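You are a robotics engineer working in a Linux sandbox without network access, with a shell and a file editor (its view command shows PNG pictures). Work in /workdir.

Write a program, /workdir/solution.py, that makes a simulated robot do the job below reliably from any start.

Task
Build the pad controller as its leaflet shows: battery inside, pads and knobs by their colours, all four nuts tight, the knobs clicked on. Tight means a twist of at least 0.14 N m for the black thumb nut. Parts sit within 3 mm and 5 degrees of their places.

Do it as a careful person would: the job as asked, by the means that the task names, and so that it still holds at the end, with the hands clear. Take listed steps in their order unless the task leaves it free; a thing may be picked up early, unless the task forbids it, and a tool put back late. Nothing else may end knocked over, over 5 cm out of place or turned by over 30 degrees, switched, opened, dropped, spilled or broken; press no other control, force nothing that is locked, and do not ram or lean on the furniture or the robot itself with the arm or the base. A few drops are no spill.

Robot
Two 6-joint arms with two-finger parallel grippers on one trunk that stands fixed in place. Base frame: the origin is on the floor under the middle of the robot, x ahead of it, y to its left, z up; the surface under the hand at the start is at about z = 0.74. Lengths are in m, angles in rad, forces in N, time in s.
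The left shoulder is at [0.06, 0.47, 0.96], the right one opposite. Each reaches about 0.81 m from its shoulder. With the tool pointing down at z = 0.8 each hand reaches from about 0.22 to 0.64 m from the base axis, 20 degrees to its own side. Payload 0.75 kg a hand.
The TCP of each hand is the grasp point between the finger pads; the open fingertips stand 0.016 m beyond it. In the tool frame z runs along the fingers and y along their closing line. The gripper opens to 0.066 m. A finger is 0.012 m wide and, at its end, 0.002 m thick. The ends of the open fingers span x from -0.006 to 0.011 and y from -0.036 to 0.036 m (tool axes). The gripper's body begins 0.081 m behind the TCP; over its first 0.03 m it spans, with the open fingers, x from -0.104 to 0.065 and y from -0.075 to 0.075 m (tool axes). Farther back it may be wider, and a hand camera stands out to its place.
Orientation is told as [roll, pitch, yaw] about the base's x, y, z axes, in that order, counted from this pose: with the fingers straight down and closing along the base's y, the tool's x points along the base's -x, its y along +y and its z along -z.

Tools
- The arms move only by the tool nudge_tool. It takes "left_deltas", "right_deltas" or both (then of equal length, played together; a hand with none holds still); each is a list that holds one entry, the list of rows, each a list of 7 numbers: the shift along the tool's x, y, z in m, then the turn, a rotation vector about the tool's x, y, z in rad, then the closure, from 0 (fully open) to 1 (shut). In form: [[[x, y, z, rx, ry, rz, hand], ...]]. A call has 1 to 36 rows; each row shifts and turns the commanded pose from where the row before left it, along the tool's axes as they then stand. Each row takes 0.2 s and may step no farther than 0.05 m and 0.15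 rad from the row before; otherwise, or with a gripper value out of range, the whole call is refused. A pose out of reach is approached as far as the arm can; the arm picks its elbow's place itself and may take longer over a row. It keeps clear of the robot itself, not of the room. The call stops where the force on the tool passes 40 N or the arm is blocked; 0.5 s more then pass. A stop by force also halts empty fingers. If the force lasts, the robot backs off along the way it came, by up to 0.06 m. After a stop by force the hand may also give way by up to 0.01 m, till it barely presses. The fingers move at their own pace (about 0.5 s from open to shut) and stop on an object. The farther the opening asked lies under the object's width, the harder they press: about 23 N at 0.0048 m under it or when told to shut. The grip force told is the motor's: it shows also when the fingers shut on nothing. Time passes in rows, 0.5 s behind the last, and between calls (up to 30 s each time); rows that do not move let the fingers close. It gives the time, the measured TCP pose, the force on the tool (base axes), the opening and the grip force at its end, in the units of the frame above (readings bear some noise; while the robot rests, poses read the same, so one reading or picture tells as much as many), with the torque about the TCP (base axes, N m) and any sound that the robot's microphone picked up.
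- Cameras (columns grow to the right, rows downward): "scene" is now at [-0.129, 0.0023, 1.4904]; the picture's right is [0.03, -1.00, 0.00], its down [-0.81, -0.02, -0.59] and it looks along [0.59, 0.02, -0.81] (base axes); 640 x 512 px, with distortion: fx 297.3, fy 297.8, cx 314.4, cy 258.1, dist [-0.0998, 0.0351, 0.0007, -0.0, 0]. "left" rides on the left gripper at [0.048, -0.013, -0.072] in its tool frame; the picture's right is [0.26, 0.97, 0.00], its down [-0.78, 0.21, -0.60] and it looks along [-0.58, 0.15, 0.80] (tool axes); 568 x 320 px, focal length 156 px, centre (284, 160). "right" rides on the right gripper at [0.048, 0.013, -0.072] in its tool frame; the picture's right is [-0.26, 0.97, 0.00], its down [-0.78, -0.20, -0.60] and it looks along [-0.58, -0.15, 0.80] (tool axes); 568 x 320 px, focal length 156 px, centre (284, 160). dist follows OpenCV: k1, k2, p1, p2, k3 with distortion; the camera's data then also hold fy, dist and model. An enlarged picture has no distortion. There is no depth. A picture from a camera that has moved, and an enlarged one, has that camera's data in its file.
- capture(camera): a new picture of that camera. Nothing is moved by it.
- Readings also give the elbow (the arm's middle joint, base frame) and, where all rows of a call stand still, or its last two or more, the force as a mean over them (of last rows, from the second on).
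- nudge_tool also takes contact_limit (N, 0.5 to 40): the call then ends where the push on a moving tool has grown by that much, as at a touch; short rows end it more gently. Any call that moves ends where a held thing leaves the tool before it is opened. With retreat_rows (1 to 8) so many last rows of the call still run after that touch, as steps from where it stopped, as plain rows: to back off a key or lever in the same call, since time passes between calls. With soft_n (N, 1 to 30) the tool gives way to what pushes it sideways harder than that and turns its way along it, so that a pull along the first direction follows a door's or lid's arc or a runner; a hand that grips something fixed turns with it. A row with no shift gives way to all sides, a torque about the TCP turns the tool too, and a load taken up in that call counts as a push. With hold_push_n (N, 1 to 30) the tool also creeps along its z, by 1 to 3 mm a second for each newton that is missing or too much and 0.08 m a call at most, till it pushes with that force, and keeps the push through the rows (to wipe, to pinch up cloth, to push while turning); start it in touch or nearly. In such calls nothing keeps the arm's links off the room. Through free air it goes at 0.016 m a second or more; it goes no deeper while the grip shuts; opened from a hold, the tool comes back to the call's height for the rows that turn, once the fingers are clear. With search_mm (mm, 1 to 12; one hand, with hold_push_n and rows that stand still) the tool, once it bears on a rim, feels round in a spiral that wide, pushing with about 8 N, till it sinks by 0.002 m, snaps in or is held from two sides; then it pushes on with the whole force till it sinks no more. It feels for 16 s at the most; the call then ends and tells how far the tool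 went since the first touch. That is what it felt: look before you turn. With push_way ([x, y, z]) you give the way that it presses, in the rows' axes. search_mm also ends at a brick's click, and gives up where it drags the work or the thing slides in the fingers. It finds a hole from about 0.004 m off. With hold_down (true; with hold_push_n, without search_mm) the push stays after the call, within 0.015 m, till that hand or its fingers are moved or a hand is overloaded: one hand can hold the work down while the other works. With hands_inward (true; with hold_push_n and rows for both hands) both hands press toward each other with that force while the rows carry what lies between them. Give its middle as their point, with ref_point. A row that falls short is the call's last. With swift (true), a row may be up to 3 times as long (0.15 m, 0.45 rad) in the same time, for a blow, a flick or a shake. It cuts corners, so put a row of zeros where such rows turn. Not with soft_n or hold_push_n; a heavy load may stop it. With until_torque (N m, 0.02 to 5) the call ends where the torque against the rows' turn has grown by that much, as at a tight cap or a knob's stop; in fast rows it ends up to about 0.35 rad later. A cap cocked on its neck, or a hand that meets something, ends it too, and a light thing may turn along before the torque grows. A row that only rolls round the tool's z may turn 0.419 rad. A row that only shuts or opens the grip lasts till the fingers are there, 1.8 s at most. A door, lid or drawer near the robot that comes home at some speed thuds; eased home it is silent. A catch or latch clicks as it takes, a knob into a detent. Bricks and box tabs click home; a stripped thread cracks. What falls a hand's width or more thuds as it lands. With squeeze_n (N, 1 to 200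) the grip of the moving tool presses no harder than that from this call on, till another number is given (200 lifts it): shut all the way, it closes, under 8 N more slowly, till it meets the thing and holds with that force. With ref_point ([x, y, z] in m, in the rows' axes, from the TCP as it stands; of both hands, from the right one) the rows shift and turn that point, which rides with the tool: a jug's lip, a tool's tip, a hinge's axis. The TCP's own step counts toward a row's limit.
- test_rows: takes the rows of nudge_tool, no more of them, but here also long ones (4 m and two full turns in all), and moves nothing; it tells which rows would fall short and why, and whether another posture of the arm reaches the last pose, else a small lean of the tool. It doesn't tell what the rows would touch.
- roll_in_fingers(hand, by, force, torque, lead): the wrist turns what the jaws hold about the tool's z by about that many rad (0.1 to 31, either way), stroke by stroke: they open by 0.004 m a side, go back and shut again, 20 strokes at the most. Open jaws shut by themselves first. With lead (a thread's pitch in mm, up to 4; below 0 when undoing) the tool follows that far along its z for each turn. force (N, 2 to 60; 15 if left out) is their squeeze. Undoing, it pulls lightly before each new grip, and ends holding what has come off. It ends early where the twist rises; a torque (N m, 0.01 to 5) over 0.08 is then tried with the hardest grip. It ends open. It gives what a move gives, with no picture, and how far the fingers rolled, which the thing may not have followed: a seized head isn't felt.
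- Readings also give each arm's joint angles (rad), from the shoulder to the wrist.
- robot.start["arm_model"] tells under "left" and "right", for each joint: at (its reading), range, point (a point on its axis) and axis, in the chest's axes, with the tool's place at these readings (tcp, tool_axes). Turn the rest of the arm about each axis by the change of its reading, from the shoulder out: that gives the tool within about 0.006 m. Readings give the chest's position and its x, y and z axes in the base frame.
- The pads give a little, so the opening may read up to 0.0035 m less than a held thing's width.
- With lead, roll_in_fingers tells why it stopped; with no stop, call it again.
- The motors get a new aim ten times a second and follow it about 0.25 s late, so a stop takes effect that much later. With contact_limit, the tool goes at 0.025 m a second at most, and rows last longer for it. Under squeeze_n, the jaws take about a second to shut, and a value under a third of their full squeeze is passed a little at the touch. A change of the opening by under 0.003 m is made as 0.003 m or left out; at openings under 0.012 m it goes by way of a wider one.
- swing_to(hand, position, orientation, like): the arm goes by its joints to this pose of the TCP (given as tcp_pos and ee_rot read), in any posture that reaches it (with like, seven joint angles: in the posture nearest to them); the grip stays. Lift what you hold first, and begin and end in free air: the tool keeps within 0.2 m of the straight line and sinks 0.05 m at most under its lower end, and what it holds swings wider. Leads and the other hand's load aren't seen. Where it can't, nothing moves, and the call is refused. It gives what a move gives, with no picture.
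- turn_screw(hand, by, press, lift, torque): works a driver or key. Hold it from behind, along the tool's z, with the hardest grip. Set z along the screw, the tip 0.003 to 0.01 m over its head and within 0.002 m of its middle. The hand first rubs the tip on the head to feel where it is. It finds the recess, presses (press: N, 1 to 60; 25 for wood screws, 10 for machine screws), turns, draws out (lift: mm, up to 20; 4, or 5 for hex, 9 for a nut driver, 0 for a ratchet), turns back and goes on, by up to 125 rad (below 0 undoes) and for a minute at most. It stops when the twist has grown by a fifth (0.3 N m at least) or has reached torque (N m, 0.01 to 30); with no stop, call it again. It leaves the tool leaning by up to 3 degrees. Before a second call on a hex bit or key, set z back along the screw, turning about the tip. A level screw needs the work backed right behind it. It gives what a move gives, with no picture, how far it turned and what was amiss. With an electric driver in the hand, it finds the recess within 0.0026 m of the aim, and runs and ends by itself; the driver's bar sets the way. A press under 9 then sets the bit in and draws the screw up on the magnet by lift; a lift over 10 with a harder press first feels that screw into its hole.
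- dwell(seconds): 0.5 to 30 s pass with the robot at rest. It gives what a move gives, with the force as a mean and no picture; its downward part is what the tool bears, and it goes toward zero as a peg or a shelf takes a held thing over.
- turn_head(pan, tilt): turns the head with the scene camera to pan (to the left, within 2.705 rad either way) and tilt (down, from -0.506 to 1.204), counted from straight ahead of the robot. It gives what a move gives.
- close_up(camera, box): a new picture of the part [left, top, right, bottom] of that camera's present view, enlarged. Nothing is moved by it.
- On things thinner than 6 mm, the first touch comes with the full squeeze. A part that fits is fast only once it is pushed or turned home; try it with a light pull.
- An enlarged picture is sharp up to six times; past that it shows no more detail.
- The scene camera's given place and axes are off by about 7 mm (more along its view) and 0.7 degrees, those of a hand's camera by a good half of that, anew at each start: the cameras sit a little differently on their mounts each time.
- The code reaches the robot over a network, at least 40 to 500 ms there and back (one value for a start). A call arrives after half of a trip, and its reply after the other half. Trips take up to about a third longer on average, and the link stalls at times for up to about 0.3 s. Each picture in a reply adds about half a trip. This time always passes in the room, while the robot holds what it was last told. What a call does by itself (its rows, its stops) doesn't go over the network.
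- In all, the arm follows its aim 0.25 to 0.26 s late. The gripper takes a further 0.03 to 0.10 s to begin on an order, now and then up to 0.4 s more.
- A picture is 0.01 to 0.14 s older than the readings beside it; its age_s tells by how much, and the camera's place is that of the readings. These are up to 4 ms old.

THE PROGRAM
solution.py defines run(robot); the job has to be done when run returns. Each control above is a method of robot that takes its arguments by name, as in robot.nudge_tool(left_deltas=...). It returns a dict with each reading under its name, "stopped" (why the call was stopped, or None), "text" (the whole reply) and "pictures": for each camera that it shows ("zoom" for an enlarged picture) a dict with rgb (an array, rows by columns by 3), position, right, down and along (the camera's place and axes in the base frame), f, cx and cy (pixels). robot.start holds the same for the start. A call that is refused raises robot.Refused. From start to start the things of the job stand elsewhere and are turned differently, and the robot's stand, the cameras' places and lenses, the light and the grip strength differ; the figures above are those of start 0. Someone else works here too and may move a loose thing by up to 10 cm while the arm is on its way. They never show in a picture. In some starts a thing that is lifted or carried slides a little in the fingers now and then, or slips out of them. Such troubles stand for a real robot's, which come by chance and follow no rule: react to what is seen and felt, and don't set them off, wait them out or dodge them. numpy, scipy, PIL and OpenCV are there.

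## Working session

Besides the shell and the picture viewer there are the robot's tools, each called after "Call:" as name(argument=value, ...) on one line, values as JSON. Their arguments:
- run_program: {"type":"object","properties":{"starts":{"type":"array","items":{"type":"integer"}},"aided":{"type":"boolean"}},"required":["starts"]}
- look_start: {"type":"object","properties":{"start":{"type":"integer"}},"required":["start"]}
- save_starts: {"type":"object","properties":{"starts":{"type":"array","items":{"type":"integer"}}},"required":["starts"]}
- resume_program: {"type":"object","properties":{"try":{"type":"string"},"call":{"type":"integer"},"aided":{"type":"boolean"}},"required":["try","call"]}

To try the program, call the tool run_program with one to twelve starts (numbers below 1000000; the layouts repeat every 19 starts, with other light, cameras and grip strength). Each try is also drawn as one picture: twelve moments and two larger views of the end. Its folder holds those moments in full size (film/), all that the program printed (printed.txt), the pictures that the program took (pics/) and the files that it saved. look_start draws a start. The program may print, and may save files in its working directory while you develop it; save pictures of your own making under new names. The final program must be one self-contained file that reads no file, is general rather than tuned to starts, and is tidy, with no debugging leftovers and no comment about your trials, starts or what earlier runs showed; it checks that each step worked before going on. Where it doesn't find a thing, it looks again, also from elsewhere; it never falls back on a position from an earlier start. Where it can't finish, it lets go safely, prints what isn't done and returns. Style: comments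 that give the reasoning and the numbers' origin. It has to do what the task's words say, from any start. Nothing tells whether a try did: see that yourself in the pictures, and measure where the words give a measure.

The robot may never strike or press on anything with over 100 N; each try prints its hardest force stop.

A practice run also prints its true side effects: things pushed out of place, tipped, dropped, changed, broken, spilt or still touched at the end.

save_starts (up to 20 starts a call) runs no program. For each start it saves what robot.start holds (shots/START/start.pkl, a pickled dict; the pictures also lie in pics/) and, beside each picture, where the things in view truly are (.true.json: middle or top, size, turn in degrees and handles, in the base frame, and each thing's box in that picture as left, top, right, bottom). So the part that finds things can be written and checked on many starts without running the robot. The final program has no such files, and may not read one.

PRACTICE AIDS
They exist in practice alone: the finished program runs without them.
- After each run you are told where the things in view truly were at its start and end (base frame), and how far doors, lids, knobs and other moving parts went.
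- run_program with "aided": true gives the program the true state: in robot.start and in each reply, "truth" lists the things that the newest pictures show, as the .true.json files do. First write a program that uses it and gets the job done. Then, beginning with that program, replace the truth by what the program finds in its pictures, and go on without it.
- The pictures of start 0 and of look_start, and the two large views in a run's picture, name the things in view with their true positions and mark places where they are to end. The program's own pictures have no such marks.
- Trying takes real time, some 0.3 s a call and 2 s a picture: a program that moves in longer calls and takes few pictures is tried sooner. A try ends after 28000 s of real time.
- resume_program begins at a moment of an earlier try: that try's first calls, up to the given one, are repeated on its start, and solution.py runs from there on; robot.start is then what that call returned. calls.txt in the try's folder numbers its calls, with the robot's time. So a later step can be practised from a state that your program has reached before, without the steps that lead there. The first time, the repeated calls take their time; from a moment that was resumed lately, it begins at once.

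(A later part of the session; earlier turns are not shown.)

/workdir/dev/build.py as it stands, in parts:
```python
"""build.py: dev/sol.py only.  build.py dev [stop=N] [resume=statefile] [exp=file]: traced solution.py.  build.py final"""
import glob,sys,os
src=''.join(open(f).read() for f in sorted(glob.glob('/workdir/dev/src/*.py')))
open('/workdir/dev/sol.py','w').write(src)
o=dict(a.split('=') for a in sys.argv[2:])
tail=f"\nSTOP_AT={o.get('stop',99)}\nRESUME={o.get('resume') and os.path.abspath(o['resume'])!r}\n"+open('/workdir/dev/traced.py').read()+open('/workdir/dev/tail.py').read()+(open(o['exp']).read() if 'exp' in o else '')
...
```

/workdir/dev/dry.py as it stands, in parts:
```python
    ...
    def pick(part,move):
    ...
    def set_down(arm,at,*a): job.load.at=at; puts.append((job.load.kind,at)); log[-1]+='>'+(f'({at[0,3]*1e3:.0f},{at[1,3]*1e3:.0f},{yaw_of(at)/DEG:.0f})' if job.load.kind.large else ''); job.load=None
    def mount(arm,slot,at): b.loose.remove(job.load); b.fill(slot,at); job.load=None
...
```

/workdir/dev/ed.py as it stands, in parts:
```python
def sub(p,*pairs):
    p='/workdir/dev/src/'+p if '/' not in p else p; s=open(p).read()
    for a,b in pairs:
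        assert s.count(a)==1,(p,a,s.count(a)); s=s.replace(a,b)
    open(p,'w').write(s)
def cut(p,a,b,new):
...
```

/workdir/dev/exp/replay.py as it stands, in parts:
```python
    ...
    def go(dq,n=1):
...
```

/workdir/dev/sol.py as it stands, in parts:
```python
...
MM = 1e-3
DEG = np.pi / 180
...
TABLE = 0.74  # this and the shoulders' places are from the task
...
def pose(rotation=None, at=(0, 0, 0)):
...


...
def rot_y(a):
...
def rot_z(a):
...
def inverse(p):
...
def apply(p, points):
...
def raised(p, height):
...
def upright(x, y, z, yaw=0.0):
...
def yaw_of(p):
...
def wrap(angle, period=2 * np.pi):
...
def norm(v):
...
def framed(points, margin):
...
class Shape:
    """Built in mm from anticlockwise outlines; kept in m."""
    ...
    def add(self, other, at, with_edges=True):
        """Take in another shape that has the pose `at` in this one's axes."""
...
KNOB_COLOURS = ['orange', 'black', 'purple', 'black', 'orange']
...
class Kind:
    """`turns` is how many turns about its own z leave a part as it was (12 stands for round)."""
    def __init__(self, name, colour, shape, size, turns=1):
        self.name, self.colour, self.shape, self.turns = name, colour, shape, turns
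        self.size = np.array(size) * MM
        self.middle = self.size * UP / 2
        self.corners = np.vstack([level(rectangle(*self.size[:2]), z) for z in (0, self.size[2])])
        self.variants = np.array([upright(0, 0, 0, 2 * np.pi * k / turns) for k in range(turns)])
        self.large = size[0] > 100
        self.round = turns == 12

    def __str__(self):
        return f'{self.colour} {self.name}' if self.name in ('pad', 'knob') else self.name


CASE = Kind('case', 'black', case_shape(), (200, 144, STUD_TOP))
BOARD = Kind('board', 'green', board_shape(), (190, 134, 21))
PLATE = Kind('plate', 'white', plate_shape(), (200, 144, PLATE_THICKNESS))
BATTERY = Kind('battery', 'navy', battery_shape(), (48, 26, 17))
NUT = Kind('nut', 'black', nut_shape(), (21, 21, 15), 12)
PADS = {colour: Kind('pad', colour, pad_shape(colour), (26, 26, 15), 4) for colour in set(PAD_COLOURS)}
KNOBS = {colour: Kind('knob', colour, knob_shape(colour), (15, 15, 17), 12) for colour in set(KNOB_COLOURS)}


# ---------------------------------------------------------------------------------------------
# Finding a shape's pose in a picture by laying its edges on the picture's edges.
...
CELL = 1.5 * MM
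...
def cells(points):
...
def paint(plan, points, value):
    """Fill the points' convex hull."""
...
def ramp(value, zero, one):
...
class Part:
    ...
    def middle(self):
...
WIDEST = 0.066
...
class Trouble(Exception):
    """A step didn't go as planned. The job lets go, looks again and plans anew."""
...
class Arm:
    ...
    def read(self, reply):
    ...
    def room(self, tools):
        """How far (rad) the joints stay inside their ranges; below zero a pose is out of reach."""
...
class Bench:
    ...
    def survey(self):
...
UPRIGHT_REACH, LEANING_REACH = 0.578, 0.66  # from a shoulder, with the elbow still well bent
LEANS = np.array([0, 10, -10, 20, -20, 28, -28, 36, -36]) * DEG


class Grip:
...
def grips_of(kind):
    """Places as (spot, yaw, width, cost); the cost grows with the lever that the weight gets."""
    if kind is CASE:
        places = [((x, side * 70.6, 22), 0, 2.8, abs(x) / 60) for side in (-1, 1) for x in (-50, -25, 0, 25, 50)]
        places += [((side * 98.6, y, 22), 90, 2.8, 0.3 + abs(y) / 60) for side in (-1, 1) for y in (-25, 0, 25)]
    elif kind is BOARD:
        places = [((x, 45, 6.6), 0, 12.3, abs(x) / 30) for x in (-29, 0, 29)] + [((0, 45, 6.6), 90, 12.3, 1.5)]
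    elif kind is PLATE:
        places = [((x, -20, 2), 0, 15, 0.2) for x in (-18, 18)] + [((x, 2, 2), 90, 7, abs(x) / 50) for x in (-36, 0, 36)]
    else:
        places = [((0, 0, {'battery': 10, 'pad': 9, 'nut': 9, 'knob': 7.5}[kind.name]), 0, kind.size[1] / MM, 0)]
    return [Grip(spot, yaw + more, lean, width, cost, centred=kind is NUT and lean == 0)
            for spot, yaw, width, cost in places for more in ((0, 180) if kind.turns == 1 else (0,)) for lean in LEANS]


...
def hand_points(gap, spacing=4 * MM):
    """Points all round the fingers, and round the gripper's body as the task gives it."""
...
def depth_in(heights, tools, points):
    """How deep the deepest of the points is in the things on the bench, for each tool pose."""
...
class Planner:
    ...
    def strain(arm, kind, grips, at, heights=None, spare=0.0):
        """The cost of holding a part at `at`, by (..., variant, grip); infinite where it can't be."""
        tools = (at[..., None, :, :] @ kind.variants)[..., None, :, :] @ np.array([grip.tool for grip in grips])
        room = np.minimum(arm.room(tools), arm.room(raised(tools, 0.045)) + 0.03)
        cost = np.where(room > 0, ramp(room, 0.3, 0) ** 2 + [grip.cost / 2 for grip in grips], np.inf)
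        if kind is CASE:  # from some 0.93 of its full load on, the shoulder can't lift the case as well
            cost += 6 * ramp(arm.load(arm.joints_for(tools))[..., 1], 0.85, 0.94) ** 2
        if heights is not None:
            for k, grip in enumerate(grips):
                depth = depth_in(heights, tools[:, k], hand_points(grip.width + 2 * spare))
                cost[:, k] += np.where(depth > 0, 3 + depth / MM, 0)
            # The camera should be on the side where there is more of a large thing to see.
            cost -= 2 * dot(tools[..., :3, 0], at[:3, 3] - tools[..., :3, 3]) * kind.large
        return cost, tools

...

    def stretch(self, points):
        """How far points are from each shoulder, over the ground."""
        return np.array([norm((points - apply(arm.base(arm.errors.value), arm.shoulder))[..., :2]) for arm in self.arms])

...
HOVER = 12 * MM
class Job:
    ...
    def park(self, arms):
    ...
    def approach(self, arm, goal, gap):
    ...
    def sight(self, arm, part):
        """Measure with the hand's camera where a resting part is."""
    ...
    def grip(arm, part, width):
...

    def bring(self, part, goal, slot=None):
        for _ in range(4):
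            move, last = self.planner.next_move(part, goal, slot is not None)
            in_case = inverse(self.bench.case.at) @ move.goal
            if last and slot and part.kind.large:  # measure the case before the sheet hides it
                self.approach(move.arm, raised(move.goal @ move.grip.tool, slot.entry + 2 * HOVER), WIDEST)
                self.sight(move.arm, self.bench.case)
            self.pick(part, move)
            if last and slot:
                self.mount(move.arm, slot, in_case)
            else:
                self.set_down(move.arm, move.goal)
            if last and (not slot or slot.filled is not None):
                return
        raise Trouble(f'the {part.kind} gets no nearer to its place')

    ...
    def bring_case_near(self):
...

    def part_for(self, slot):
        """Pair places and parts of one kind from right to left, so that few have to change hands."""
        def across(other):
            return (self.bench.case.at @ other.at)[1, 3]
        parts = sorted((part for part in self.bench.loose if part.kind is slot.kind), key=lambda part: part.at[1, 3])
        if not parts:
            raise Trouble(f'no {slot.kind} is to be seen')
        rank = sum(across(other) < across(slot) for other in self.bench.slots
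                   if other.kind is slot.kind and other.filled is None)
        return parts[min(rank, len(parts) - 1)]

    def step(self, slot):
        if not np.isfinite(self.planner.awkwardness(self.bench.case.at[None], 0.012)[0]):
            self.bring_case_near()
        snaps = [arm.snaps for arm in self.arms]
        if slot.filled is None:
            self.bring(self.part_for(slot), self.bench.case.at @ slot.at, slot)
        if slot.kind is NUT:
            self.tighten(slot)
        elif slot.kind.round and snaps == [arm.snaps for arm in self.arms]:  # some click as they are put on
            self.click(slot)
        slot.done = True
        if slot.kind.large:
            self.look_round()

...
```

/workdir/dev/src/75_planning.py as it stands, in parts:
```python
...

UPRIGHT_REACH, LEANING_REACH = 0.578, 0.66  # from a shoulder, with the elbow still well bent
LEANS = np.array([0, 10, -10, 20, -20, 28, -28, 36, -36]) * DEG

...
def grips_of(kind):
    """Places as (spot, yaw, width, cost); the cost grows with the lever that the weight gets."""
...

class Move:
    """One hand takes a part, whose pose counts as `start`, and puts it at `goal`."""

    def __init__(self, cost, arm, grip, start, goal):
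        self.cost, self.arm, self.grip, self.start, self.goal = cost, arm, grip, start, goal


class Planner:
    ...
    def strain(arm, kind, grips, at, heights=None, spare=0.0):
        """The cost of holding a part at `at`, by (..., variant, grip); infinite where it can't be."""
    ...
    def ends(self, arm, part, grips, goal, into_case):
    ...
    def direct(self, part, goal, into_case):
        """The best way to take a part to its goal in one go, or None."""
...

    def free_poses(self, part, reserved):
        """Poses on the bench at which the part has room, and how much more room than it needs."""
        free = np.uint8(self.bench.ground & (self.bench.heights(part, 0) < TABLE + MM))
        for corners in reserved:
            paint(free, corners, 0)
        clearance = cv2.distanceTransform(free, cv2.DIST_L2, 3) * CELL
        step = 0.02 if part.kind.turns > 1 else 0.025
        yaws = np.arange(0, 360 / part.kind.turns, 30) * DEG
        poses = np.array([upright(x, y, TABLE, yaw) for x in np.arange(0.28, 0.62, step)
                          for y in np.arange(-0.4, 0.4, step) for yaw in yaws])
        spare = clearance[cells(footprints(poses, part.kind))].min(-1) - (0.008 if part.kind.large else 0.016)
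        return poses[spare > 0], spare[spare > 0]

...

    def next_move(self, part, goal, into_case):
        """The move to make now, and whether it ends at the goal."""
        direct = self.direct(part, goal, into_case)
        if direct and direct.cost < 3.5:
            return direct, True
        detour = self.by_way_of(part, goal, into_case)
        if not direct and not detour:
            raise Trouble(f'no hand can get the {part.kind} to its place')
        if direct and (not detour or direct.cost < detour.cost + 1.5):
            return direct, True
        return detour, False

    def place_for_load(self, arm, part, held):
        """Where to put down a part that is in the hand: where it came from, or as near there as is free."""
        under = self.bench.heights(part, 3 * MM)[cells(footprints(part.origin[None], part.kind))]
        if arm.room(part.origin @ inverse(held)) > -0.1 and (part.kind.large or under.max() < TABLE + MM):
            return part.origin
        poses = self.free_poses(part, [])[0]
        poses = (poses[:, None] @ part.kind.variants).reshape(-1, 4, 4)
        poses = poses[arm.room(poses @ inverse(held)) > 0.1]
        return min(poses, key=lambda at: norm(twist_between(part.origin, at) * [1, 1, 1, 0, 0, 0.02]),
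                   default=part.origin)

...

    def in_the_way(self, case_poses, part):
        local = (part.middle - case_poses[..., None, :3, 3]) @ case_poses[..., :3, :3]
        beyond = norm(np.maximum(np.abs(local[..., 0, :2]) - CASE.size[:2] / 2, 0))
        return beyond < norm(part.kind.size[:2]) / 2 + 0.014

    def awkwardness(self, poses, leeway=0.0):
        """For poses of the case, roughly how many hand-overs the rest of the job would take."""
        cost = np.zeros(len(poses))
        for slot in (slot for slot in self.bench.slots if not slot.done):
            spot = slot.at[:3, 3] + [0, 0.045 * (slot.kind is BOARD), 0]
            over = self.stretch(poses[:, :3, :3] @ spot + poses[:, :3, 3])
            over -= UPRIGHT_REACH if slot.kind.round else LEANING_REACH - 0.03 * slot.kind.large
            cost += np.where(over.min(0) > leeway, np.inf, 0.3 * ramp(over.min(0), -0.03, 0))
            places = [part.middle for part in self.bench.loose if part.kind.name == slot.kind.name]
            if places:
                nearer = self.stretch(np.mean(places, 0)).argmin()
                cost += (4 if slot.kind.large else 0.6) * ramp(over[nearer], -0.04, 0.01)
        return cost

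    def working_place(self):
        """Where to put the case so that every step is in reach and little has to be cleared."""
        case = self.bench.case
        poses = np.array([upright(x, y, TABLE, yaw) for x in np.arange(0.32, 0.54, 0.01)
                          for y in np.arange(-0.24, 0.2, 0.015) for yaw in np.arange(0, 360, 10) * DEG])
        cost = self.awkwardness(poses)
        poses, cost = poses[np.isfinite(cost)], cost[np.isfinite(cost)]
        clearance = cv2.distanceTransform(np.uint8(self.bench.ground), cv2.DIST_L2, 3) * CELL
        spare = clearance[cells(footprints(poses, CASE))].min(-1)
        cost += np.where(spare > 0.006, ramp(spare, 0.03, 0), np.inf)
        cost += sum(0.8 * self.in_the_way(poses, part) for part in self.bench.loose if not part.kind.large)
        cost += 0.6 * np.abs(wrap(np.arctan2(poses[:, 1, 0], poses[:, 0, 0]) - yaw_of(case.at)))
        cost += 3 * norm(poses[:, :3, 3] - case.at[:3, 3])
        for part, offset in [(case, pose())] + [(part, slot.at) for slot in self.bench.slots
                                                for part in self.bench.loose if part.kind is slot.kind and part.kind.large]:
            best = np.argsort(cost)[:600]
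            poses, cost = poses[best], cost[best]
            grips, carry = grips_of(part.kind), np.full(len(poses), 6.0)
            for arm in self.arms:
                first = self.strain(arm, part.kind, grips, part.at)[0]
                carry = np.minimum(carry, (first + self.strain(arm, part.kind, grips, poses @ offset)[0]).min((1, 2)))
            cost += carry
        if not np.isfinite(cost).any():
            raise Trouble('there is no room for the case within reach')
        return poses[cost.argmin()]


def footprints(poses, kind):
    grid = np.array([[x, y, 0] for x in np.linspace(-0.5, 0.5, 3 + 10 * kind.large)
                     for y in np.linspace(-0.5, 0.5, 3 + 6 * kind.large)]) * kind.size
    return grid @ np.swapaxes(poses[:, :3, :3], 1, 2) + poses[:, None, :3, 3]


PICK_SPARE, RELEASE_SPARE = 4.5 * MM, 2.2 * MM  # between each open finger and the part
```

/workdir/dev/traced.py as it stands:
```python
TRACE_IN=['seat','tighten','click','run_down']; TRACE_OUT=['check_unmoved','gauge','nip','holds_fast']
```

```bash
cd /workdir; time python dev/dry.py -v runs/022_start* 2>&1 | cut -c1-600
```

```text
1 26 moves 4s: pad:r0.6/10> knob:r0.6/0> pad:r0.8/10> knob:l0.7/10> nut:r0.8/0> case:r2.0/28/L0.86>(330,-30,-90) batt:r0.7/0 boar:l0.9/10/L0.79 pad:l0.3/0 pad:r0.5/0 pad:l0.8/-10 pad:r0.5/10 pad:l0.3/0 pad:l0.6/0 [no yellow pad is to be seen] pad:l0.7/-20 plat:r0.6/-10/L0.86 nut:r0.0/0 nut:r-0.0/0 nut:r0.1/0 nut:r1.2/20> nut:l-0.0/0 knob:l0.2/0 knob:r0.6/0 knob:r0.3/0 knob:r0.3/0 knob:r0.3/0
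2 28 moves 4s: pad:l0.9/0> batt:r0.6/-10> pad:r1.1/-20> nut:r0.6/0> nut:r0.6/0> knob:r0.6/0> case:l1.7/28/L0.87>(360,-30,90) batt:r0.6/0 boar:l0.6/0/L0.64 pad:l1.0/-20 pad:r0.6/-10 pad:l0.6/10 pad:l0.3/0 pad:l1.6/-28 pad:l1.3/-20 pad:l0.8/10 pad:l0.5/10 plat:r1.5/-20/L0.93 nut:r-0.0/0 nut:r0.4/0 nut:r1.6/20> nut:l0.0/0 nut:r0.1/0 knob:r0.3/0 knob:r0.3/0 knob:r0.3/0 knob:r0.2/0 knob:r0.3/0
3 14 moves 3s: pad:l0.4/0> pad:l1.0/0> pad:l1.0/0> batt:l1.4/-10> case:l1.7/-20/L0.87>(450,195,-150) batt:l1.0/-10 boar:l0.5/0/L0.88 pad:l0.3/0 pad:l0.4/0 pad:l0.5/0 pad:l0.3/0 pad:l0.4/-10 pad:l0.5/0 [no yellow pad is to be seen] pad:l0.3/0 [no hand can get the plate to its place]
4 4 moves 1s: nut:r0.5/0> knob:r0.5/0> knob:r0.7/0> nut:r1.0/0> [there is no room to put the battery aside]
5 25 moves 3s: knob:r0.4/0> batt:l1.0/0> knob:r0.6/0> nut:r1.1/20> nut:r0.8/10> knob:r0.9/0> case:l0.8/-20/L0.84>(340,-30,90) batt:l0.7/10 [no board is to be seen] pad:l0.8/-20 pad:l0.7/-10 pad:l0.5/0 pad:l0.5/10 pad:l1.1/-20 [no red pad is to be seen] pad:l0.7/10 [no green pad is to be seen] plat:r0.9/-10/L0.93 nut:r-0.0/0 nut:r0.3/0 nut:r1.5/-28> nut:l-0.0/0 nut:r0.4/0 knob:r0.2/0 knob:r0.3/0 knob:r0.3/0 knob:r0.3/0 knob:r0.2/0
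6 25 moves 4s: pad:l0.6/0> nut:r0.3/0> batt:r1.1/-10> pad:r1.2/10> case:l1.7/28/L0.86>(340,-15,90) batt:r0.7/0 boar:l0.6/0/L0.78 pad:r0.3/0 pad:l0.6/-10 pad:l0.5/0 pad:l0.2/0 pad:l1.4/-20 pad:l1.0/-20 [no yellow pad is to be seen] pad:l0.5/10 plat:r0.7/0/L0.90 nut:r-0.0/0 nut:r0.6/0 nut:r1.8/20> nut:l-0.0/0 nut:r0.2/0 knob:r0.8/0 knob:r1.2/0 knob:r0.3/0 knob:r0.3/0 knob:r0.3/0
7 28 moves 4s: pad:l0.7/0> pad:l1.0/10> knob:r0.5/0> pad:l0.9/0> batt:r0.8/0> case:r0.9/10/L0.86>(340,0,90) batt:r0.6/0 boar:l1.0/10/L0.91 pad:l0.5/-10 pad:l0.6/0 pad:l1.0/10 pad:l0.3/0 pad:l0.8/-20 pad:l0.6/-10 [no yellow pad is to be seen] pad:l0.3/0 plat:r0.7/0/L0.91 nut:r-0.0/0 nut:r2.1/28> nut:l0.1/0 nut:r2.1/-28> nut:l-0.0/0 nut:r0.2/0 knob:r0.7/10> knob:r0.2/0 knob:r0.6/0 knob:r0.3/0 knob:r0.6/0 knob:r0.6/0
8 28 moves 8s: pad:r0.5/10> pad:l0.7/-10> batt:r0.8/10> pad:l1.0/0> knob:r0.6/0> case:r12.9/28/L0.89>(380,0,-90) case:r9.4/0/L0.97>(380,0,90) batt:r0.7/10 boar:l0.6/0/L0.84 pad:l1.0/-20 pad:r0.5/0 pad:l1.8/20 pad:l0.3/0 pad:l1.5/-20 pad:l1.0/-20 [no yellow pad is to be seen] pad:l0.3/0 plat:r1.3/-10/L0.93 nut:r-0.0/0 nut:r2.1/-28> nut:l0.1/0 nut:r2.1/-28> nut:l-0.0/0 nut:r0.1/0 knob:r0.4/0 knob:r1.1/0 knob:r0.3/0 knob:r0.3/0 knob:r0.8/0
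9 26 moves 4s: nut:r0.8/-20> nut:r0.4/0> knob:r0.3/0> nut:r1.3/20> knob:r0.6/0> case:l2.1/28/L0.87>(380,-60,90) batt:l1.1/20 boar:l0.8/-10/L0.67 pad:l1.7/-28 pad:l1.2/-20 pad:l0.7/10 pad:l0.4/0 pad:l2.4/-36 pad:l1.7/-28 [no yellow pad is to be seen] pad:l0.6/10 plat:r1.2/-20/L0.91 nut:r0.0/0 nut:r0.0/0 nut:r1.5/-20> nut:l0.3/0 nut:r0.1/0 knob:r0.2/0 knob:r0.6/0 knob:r0.3/0 knob:r0.3/0 knob:l0.2/0
real	0m34.618s
user	0m33.729s
sys	0m0.835s
```

View /tmp/a.png

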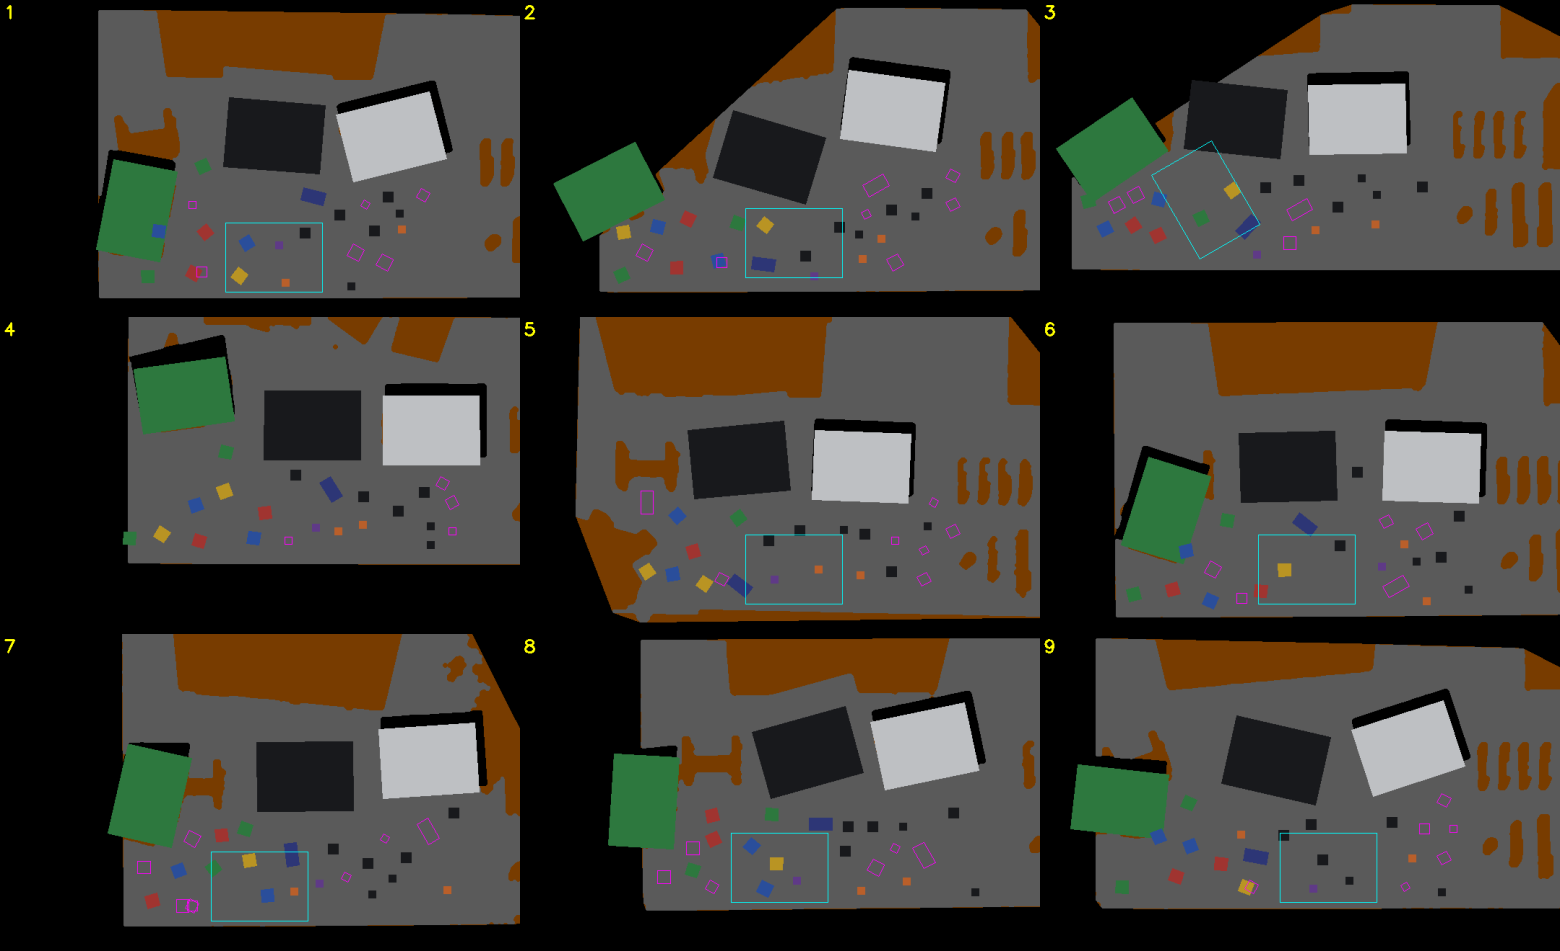

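```bash
cd /workdir; cat dev/ed.py; cat > /tmp/e.py <<'EOF'
import sys; sys.path.insert(0,'/workdir/dev')
from ed import *
sub('75_planning',
("UPRIGHT_REACH, LEANING_REACH = 0.578, 0.66  # from a shoulder, with the elbow still well bent\n",
 "UPRIGHT_REACH, LEANING_REACH = 0.586, 0.668  # from a shoulder, with the elbow still bent\nPICK_SPARE, RELEASE_SPARE = 4.5 * MM, 2.2 * MM  # between each open finger and the part\n"),
("\n\nPICK_SPARE, RELEASE_SPARE = 4.5 * MM, 2.2 * MM  # between each open finger and the part\n",""),
("np.inf, 0.3 * ramp(over.min(0), -0.03, 0))","np.inf, 1.5 * ramp(over.min(0), -0.04, 0) ** 4)"))
cut('75_planning',"    def free_poses(","    def next_move(",'''    def crowding(self, poses):
        """How many small parts are in the way of a large one at each of these poses."""
        return sum((in_the_way(poses, part) for part in self.bench.loose if not part.kind.large), np.zeros(len(poses)))

    def free_poses(self, part, reserved=()):
        """Poses on the bench at which the part has room, and how much more room than it needs.

        Small parts don't count against a large one. Nothing is put where the case would hide it.
        """
        free = np.uint8(self.bench.ground)
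        for other in self.bench.loose:
            if other is not part and (other.kind.large or not part.kind.large):
                paint(free, other.corners, 0)
        for at in [*reserved] + [self.bench.case.at] * (part.kind is not CASE):
            corners = apply(at, CASE.corners)
            paint(free, framed(np.vstack([corners, corners + [0.03, 0, 0]]), 0.008 * (not part.kind.large)), 0)
        clearance = cv2.distanceTransform(free, cv2.DIST_L2, 3) * CELL
        step = 0.025 if part.kind.large else 0.02
        poses = np.array([upright(x, y, TABLE, yaw) for x in np.arange(0.3, 0.62, step)  # nearer, the trunk is in the way
                          for y in np.arange(-0.44, 0.44, step) for yaw in np.arange(0, 360 / part.kind.turns, 30) * DEG])
        spare = clearance[cells(footprints(poses, part.kind))].min(-1) - (0.006 if part.kind.large else 0.014)
        return poses[spare > 0], spare[spare > 0]

    def by_way_of(self, part, goal, into_case, reserved=()):
        """The best move to a free place from which one more move gets the part to its goal."""
        poses, spare = self.free_poses(part, reserved)
        grips = grips_of(part.kind)
        there, onward = np.full((2, len(poses)), np.inf)
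        for arm in self.arms:
            first, last = (cost.min(0) for cost in self.ends(arm, part, grips, goal, into_case)[:2])
            for k in np.flatnonzero(np.isfinite(np.minimum(first, last))):
                cost = self.strain(arm, part.kind, grips[k:k + 1], poses)[0].min((1, 2), initial=np.inf)
                there, onward = np.minimum(there, first[k] + cost), np.minimum(onward, cost + last[k])
        way = norm(poses[:, :3, 3] - part.at[:3, 3]) + norm(poses[:, :3, 3] - goal[:3, 3])
        cost = there + onward + way + 0.7 * ramp(spare, 0.022, 0) + 0.8 * part.kind.large * self.crowding(poses)
        if not np.isfinite(cost).any():
            return None
        move = self.direct(part, poses[cost.argmin()], False)
        move.cost = cost.min()
        return move

''')
cut('75_planning',"    def in_the_way(","    def awkwardness(","")
sub('75_planning',
("        poses = self.free_poses(part, [])[0]\n","        poses = self.free_poses(part)[0]\n        poses = poses[part.kind.large * self.crowding(poses) == 0]\n"),
("        cost += sum(0.8 * self.in_the_way(poses, part) for part in self.bench.loose if not part.kind.large)\n","        cost += 0.8 * self.crowding(poses)\n"),
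("np.arange(0.32, 0.54, 0.01)","np.arange(0.32, 0.54, 0.005)"),("np.arange(-0.24, 0.2, 0.015)","np.arange(-0.24, 0.2, 0.005)"),
("spare > 0.006, ramp(spare, 0.03, 0)","spare > 0.002, ramp(spare, 0.03, 0)"),
("            grips, carry = grips_of(part.kind), np.full(len(poses), 6.0)\n",
 "            # A detour costs most for the plate, which is hard to take off the bare bench.\n            grips, carry = grips_of(part.kind), np.full(len(poses), {CASE: 5.0, BOARD: 7.0, PLATE: 14.0}[part.kind])\n"),
("class Move:\n",'''def footprints(poses, kind):
    grid = np.array([[x, y, 0] for x in np.linspace(-0.5, 0.5, 3 + 10 * kind.large)
                     for y in np.linspace(-0.5, 0.5, 3 + 6 * kind.large)]) * kind.size
    return grid @ np.swapaxes(poses[:, :3, :3], 1, 2) + poses[:, None, :3, 3]


def in_the_way(poses, part):
    """Whether a small part lies where a large one at these poses would be, or the fingers round it."""
    local = (part.middle - poses[..., None, :3, 3]) @ poses[..., :3, :3]
    beyond = norm(np.maximum(np.abs(local[..., 0, :2]) - CASE.size[:2] / 2, 0))
    return beyond < norm(part.kind.size[:2]) / 2 + 0.014


class Move:
'''))
s=open('/workdir/dev/src/75_planning.py').read(); s=s[:s.rindex('\n\ndef footprints')]; open('/workdir/dev/src/75_planning.py','w').write(s)
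cut('80_job',"    def bring(self","    def part_for(",'''    def make_room(self, places, case_at):
        """Put aside the small parts that lie where large ones are to go."""
        for part in list(self.bench.loose):
            if not part.kind.large and in_the_way(np.array(places), part).any():
                slot = next(slot for slot in self.bench.slots if slot.kind is part.kind and slot.filled is None)
                move = self.planner.by_way_of(part, case_at @ slot.at, False, places)
                if not move:
                    raise Trouble(f'there is no room to put the {part.kind} aside')
                self.pick(part, move)
                self.set_down(move.arm, move.goal)

    def bring(self, part, goal, slot=None):
        case = self.bench.case
        for _ in range(4):
            move, last = self.planner.next_move(part, goal, slot is not None)
            in_case = inverse(case.at) @ move.goal
            if last and slot and part.kind.large:  # measure the case before the sheet hides it
                self.approach(move.arm, raised(move.goal @ move.grip.tool, slot.entry + 2 * HOVER), WIDEST)
                self.sight(move.arm, case)
            elif part.kind.large:
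                self.make_room([move.goal, goal], case.at if slot else goal)
            self.pick(part, move)
            if last and slot:
                self.mount(move.arm, slot, in_case)
            else:
                self.set_down(move.arm, move.goal)
            if last and (not slot or slot.filled is not None):
                return
        raise Trouble(f'the {part.kind} gets no nearer to its place')

    def look_round(self):
        self.park(self.arms)
        self.bench.survey()

''')
sub('80_job',("[None], 0.012)[0]):\n            self.bring_case_near()\n","[None], 0.007)[0]):\n            self.bring(self.bench.case, self.planner.working_place())\n            self.look_round()\n"))
EOF
python /tmp/e.py; sed -n '/def working_place/,$p' dev/src/75_planning.py
```

```text
def sub(p,*pairs):
    p='/workdir/dev/src/'+p if '/' not in p else p; s=open(p).read()
    for a,b in pairs:
        assert s.count(a)==1,(p,a,s.count(a)); s=s.replace(a,b)
    open(p,'w').write(s)
def cut(p,a,b,new):
    p='/workdir/dev/src/'+p if '/' not in p else p; s=open(p).read(); i=s.index(a); j=s.index(b,i) if b else len(s); open(p,'w').write(s[:i]+new+s[j:])
    def working_place(self):
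        """Where to put the case so that every step is in reach and little has to be cleared."""
        case = self.bench.case
        poses = np.array([upright(x, y, TABLE, yaw) for x in np.arange(0.32, 0.54, 0.01)
                          for y in np.arange(-0.24, 0.2, 0.015) for yaw in np.arange(0, 360, 10) * DEG])
        cost = self.awkwardness(poses)
        poses, cost = poses[np.isfinite(cost)], cost[np.isfinite(cost)]
        clearance = cv2.distanceTransform(np.uint8(self.bench.ground), cv2.DIST_L2, 3) * CELL
        spare = clearance[cells(footprints(poses, CASE))].min(-1)
        cost += np.where(spare > 0.006, ramp(spare, 0.03, 0), np.inf)
        cost += sum(0.8 * self.in_the_way(poses, part) for part in self.bench.loose if not part.kind.large)
        cost += 0.6 * np.abs(wrap(np.arctan2(poses[:, 1, 0], poses[:, 0, 0]) - yaw_of(case.at)))
        cost += 3 * norm(poses[:, :3, 3] - case.at[:3, 3])
        for part, offset in [(case, pose())] + [(part, slot.at) for slot in self.bench.slots
                                                for part in self.bench.loose if part.kind is slot.kind and part.kind.large]:
            best = np.argsort(cost)[:600]
            poses, cost = poses[best], cost[best]
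            grips, carry = grips_of(part.kind), np.full(len(poses), 6.0)
            for arm in self.arms:
                first = self.strain(arm, part.kind, grips, part.at)[0]
                carry = np.minimum(carry, (first + self.strain(arm, part.kind, grips, poses @ offset)[0]).min((1, 2)))
            cost += carry
        if not np.isfinite(cost).any():
            raise Trouble('there is no room for the case within reach')
        return poses[cost.argmin()]


def footprints(poses, kind):
    grid = np.array([[x, y, 0] for x in np.linspace(-0.5, 0.5, 3 + 10 * kind.large)
                     for y in np.linspace(-0.5, 0.5, 3 + 6 * kind.large)]) * kind.size
    return grid @ np.swapaxes(poses[:, :3, :3], 1, 2) + poses[:, None, :3, 3]


PICK_SPARE, RELEASE_SPARE = 4.5 * MM, 2.2 * MM  # between each open finger and the partTraceback (most recent call last):
  File "/tmp/e.py", line 3, in <module>
    sub('75_planning',
    ~~~^^^^^^^^^^^^^^^
    ("UPRIGHT_REACH, LEANING_REACH = 0.578, 0.66  # from a shoulder, with the elbow still well bent\n",
    ^^^^^^^^^^^^^^^^^^^^^^^^^^^^^^^^^^^^^^^^^^^^^^^^^^^^^^^^^^^^^^^^^^^^^^^^^^^^^^^^^^^^^^^^^^^^^^^^^^^
     "UPRIGHT_REACH, LEANING_REACH = 0.586, 0.668  # from a shoulder, with the elbow still bent\nPICK_SPARE, RELEASE_SPARE = 4.5 * MM, 2.2 * MM  # between each open finger and the part\n"),
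     ^^^^^^^^^^^^^^^^^^^^^^^^^^^^^^^^^^^^^^^^^^^^^^^^^^^^^^^^^^^^^^^^^^^^^^^^^^^^^^^^^^^^^^^^^^^^^^^^^^^^^^^^^^^^^^^^^^^^^^^^^^^^^^^^^^^^^^^^^^^^^^^^^^^^^^^^^^^^^^^^^^^^^^^^^^^^^^^^^^^^^^^^
    ("\n\nPICK_SPARE, RELEASE_SPARE = 4.5 * MM, 2.2 * MM  # between each open finger and the part\n",""),
    ^^^^^^^^^^^^^^^^^^^^^^^^^^^^^^^^^^^^^^^^^^^^^^^^^^^^^^^^^^^^^^^^^^^^^^^^^^^^^^^^^^^^^^^^^^^^^^^^^^^^^
    ("np.inf, 0.3 * ramp(over.min(0), -0.03, 0))","np.inf, 1.5 * ramp(over.min(0), -0.04, 0) ** 4)"))
    ^^^^^^^^^^^^^^^^^^^^^^^^^^^^^^^^^^^^^^^^^^^^^^^^^^^^^^^^^^^^^^^^^^^^^^^^^^^^^^^^^^^^^^^^^^^^^^^^^
  File "/workdir/dev/ed.py", line 2, in sub
    p='/workdir/dev/src/'+p if '/' not in p else p; s=open(p).read()
                                                      ~~~~^^^
FileNotFoundError: [Errno 2] No such file or directory: '/workdir/dev/src/75_planning'
```

```bash
cd /workdir; sed -i "s|p='/workdir/dev/src/'+p if|p='/workdir/dev/src/'+p.removesuffix('.py')+'.py' if|" dev/ed.py; python /tmp/e.py; cat > /tmp/e2.py <<'EOF'
import sys; sys.path.insert(0,'/workdir/dev')
from ed import *
cut('75_planning',"    def working_place(",None,'''    def working_place(self):
        """Where to put the case so that every step is in reach and little has to be cleared."""
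        case = self.bench.case
        clearance = cv2.distanceTransform(np.uint8(self.bench.ground), cv2.DIST_L2, 3) * CELL
        spots = np.array([upright(x, y, TABLE) for x in np.arange(0.32, 0.54, 0.005) for y in np.arange(-0.24, 0.2, 0.01)])
        shortlist = []
        for yaw in np.arange(0, 360, 10) * DEG:
            poses = spots @ upright(0, 0, 0, yaw)
            spare = clearance[cells(footprints(poses, CASE))].min(-1)
            cost = (self.awkwardness(poses) + np.where(spare > 0.002, ramp(spare, 0.03, 0), np.inf)
                    + 0.8 * self.crowding(poses) + 0.3 * abs(wrap(yaw - yaw_of(case.at)))
                    + 3 * norm(poses[:, :3, 3] - case.at[:3, 3]))
            shortlist += [(cost[k], poses[k]) for k in np.argsort(cost)[:100] if np.isfinite(cost[k])]
        if not shortlist:
            raise Trouble('there is no room for the case within reach')
        cost, poses = map(np.array, zip(*shortlist))
        for part in (part for part in self.bench.parts if part.kind.large):
            goals = poses @ next((slot.at for slot in self.bench.slots if slot.kind is part.kind), pose())
            # A detour costs most for the plate, which is hard to take off the bare bench.
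            grips, carry = grips_of(part.kind), {CASE: 5, BOARD: 7, PLATE: 14}[part.kind]
            for arm in self.arms:
                first, last = (self.strain(arm, part.kind, grips, at)[0] for at in (part.at, goals))
                carry = np.minimum(carry, (first + last).min((1, 2)))
            cost += carry
        return poses[cost.argmin()]
''')
EOF
python /tmp/e2.py; python dev/build.py; time python dev/dry.py runs/022_start* 2>&1 | cut -c1-400
```

```text
1 26 moves 10s: case:r2.0/28/L0.86>(325,-30,-90) boar:l0.9/10/L0.79 [no yellow pad is to be seen] plat:r0.6/-10/L0.86
2 28 moves 10s: case:l1.7/28/L0.87>(360,-30,90) boar:l0.6/0/L0.64 plat:r1.5/-20/L0.93
3 29 moves 12s: case:l5.0/-20/L0.87>(425,185,180) case:l0.5/-10/L0.68>(380,-60,90) boar:l1.0/-10/L0.92 [no yellow pad is to be seen] plat:r3.3/-28/L0.97
4 31 moves 8s: case:r8.7/28/L0.88>(500,-90,-30) case:r3.0/36/L0.80>(430,-10,90) boar:l3.5/28/L0.94 plat:r1.8/-10/L0.96 nut:r3.7/-36>
5 24 moves 6s: case:l0.8/-20/L0.84>(360,-20,110) [no board is to be seen] [no red pad is to be seen] [no green pad is to be seen] plat:r1.2/-10/L0.93
6 24 moves 7s: case:l1.7/28/L0.86>(320,-30,90) boar:l0.6/0/L0.78 [no yellow pad is to be seen] plat:r0.7/0/L0.90
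7 28 moves 8s: case:r0.9/10/L0.86>(340,0,90) boar:l1.0/10/L0.91 [no yellow pad is to be seen] plat:r0.7/0/L0.91
8 29 moves 9s: case:r4.9/28/L0.89>(425,-390,90) case:r0.3/0/L0.61>(385,0,90) boar:l0.6/0/L0.84 [no yellow pad is to be seen] plat:r1.3/0/L0.95
9 26 moves 7s: case:l2.1/28/L0.87>(370,-60,90) boar:l0.7/-10/L0.67 [no yellow pad is to be seen] plat:r1.1/-20/L0.91
real	1m17.218s
user	1m9.584s
sys	0m7.239s
```

View /tmp/a.png

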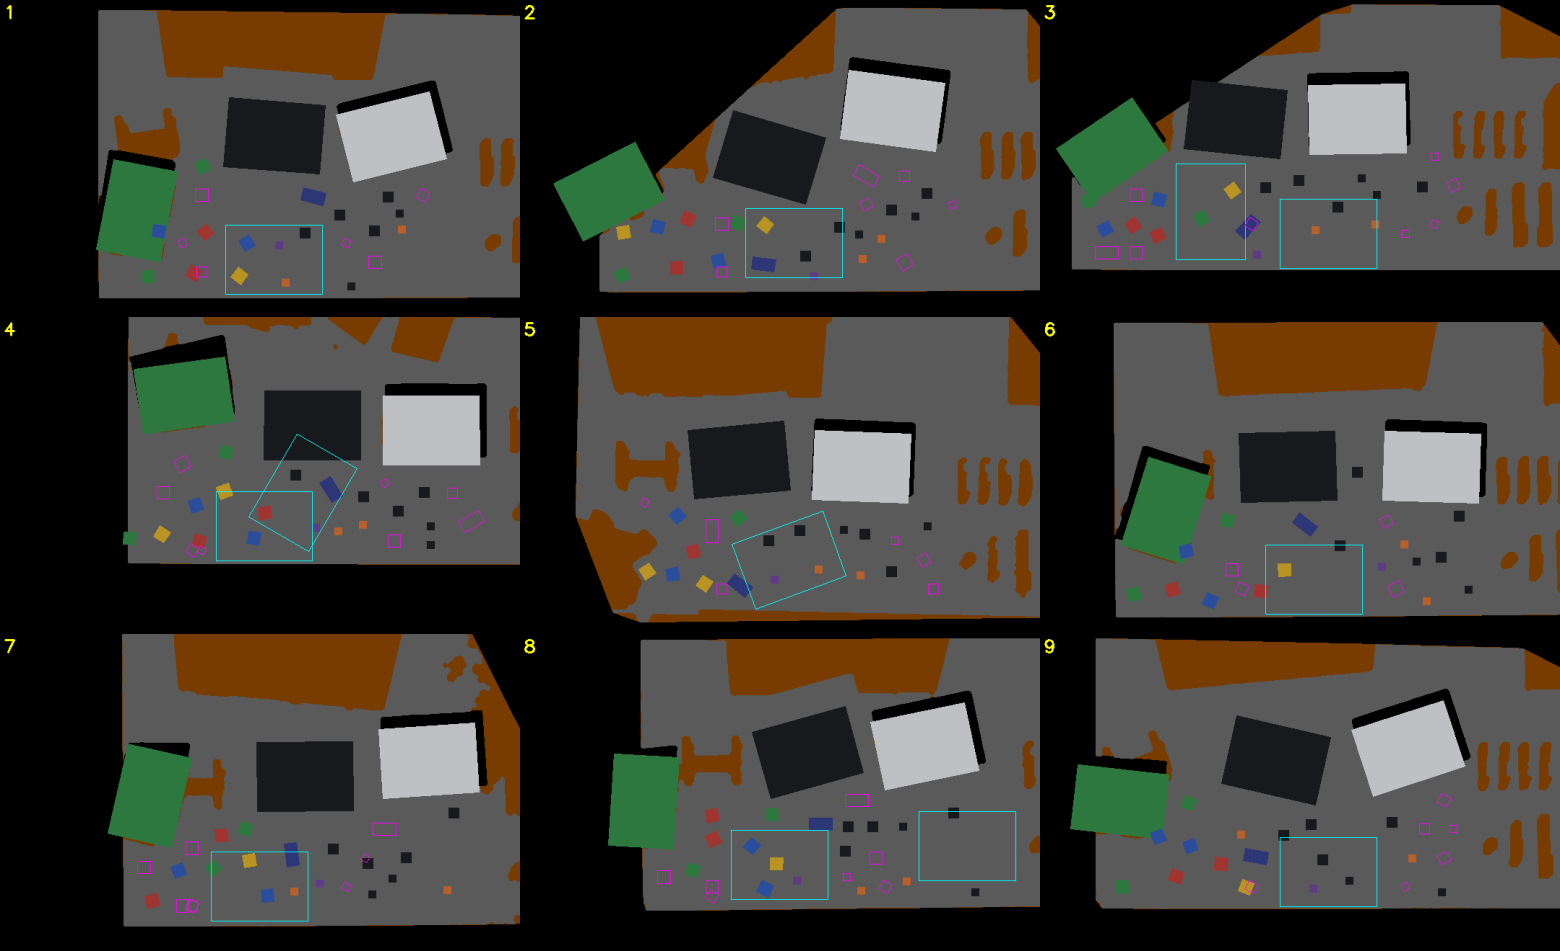

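```bash
cd /workdir; cp -r dev/src dev/src_bak6; cat > /tmp/e.py <<'EOF'
import sys; sys.path.insert(0,'/workdir/dev')
from ed import *
sub('30_parts',
("""        self.round = turns == 12

""","""        self.round = turns == 12
        self.proper = self  # the same part the right way up

"""),
("""CASE = Kind(""",'''class Toppled(Kind):
    """A small part that has fallen over by some degrees about its y, as a kind of its own."""

    def __init__(self, proper, degrees):
        def lying(angle):
            turn = rot_y(angle * DEG) @ rot_z(90 * DEG * (proper is BATTERY))
            points = np.vstack(proper.shape.solids) @ turn.T
            return pose(turn, -points.min(0) - np.ptp(points, axis=0) * [0.5, 0.5, 0]), np.ptp(points, axis=0)

        rest, size = lying(degrees)
        super().__init__(proper.name, proper.colour, Shape(proper.shape.spacing).add(proper.shape, rest), size / MM,
                         proper.turns if degrees == 180 else 1)
        self.proper = proper
        # Leaning first one way and then the other, a hand tips it so far that it falls on its next face.
        self.tipped = lying(max(degrees - 72, 0))[0] @ inverse(rest)


CASE = Kind('''),
("for colour in set(KNOB_COLOURS)}\n","""for colour in set(KNOB_COLOURS)}
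TOPPLED = [Toppled(NUT, 45), Toppled(BATTERY, 90),
           *(Toppled(kind, degrees) for kind in (NUT, *PADS.values(), *KNOBS.values()) for degrees in (90, 180))]
"""))
sub('75_planning',
("        places = [((0, 0, {'battery': 10, 'pad': 9, 'nut': 9, 'knob': 7.5}[kind.name]), 0, kind.size[1] / MM, 0)]\n",
"""        height = dict(battery=10, pad=9, nut=9, knob=7.5)[kind.name] if kind.proper is kind else kind.middle[2] / MM
        places = [((0, 0, height), 0, kind.size[1] / MM, 0)]
"""),
("        cost = np.where(room > 0, ramp(room, 0.3, 0) ** 2 + [grip.cost / 2 for grip in grips], np.inf)\n",
"""        steep = tools[..., 2, 2] < -np.cos(39 * DEG)  # or the gripper's body would touch the bench
        cost = np.where((room > 0) & steep, ramp(room, 0.3, 0) ** 2 + [grip.cost / 2 for grip in grips], np.inf)
"""),
("    def stretch(self",'''    def tipping_place(self, part):
        """A pose on the bench from which a toppled part falls on its next face."""
        poses, spare = self.free_poses(part)
        poses, grips = poses @ part.kind.tipped, grips_of(part.kind)
        heights, best = self.bench.heights(part, 5 * MM), (np.inf, None)
        for arm, stretch in zip(self.arms, self.stretch(part.middle)):
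            for grip in (grip for grip in grips if abs(grip.lean) == LEANS.max()):
                tools = poses @ grip.tool
                cost = 10 * stretch + 3 * norm(poses[:, :3, 3] - part.middle) + 2 * ramp(spare, 0.04, 0)
                able = np.flatnonzero((arm.room(tools) > 0.2) & (tools[:, 2, 2] < -np.cos(STEEPEST)))
                for k in able[np.argsort(cost[able])]:
                    if depth_in(heights, tools[k], hand_points(WIDEST)) < 0:
                        best = min(best, (cost[k], poses[k]), key=lambda option: option[0])
                        break
        if best[1] is None:
            raise Trouble(f'there is no room to stand the {part.kind} up')
        return best[1]

    def stretch(self'''),
("-np.cos(39 * DEG)  # or the gripper's body would touch the bench","-np.cos(STEEPEST)"),
("28, -28, 36, -36]) * DEG\n","28, -28, 36, -36]) * DEG\nSTEEPEST = 39 * DEG  # leaning any more, the gripper's body would touch the bench\n"),
("np.arange(0.32, 0.54, 0.005)","np.arange(0.335, 0.54, 0.005)"),
("spare > 0.002, ramp(spare, 0.03, 0)","spare > 0.002, 2 * ramp(spare, 0.03, 0) ** 2"),
)
EOF
python /tmp/e.py; python dev/build.py; ls runs/022_start6/state* | head -30; grep -n "survey =" runs/022_start6/trace.txt | head -2 | cut -c1-1200; ls dev/exp
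```

```text
runs/022_start6/state_0048_slot0.pkl
runs/022_start6/state_0061_slot0.pkl
runs/022_start6/state_0215_slot1.pkl
runs/022_start6/state_0254_slot2.pkl
runs/022_start6/state_0279_slot3.pkl
runs/022_start6/state_0310_slot4.pkl
runs/022_start6/state_0336_slot5.pkl
runs/022_start6/state_0363_slot6.pkl
runs/022_start6/state_0393_slot7.pkl
runs/022_start6/state_0418_slot8.pkl
runs/022_start6/state_0443_slot9.pkl
runs/022_start6/state_0470_slot10.pkl
runs/022_start6/state_0492_slot10.pkl
runs/022_start6/state_0533_slot11.pkl
runs/022_start6/state_0674_slot12.pkl
runs/022_start6/state_0836_slot13.pkl
runs/022_start6/state_0998_slot14.pkl
runs/022_start6/state_1130_slot15.pkl
runs/022_start6/state_1175_slot16.pkl
runs/022_start6/state_1219_slot17.pkl
runs/022_start6/state_1260_slot18.pkl
runs/022_start6/state_1300_slot19.pkl
knob.py
nut.py
nut2.py
ramp.py
replay.py
skip.py
some.py
```

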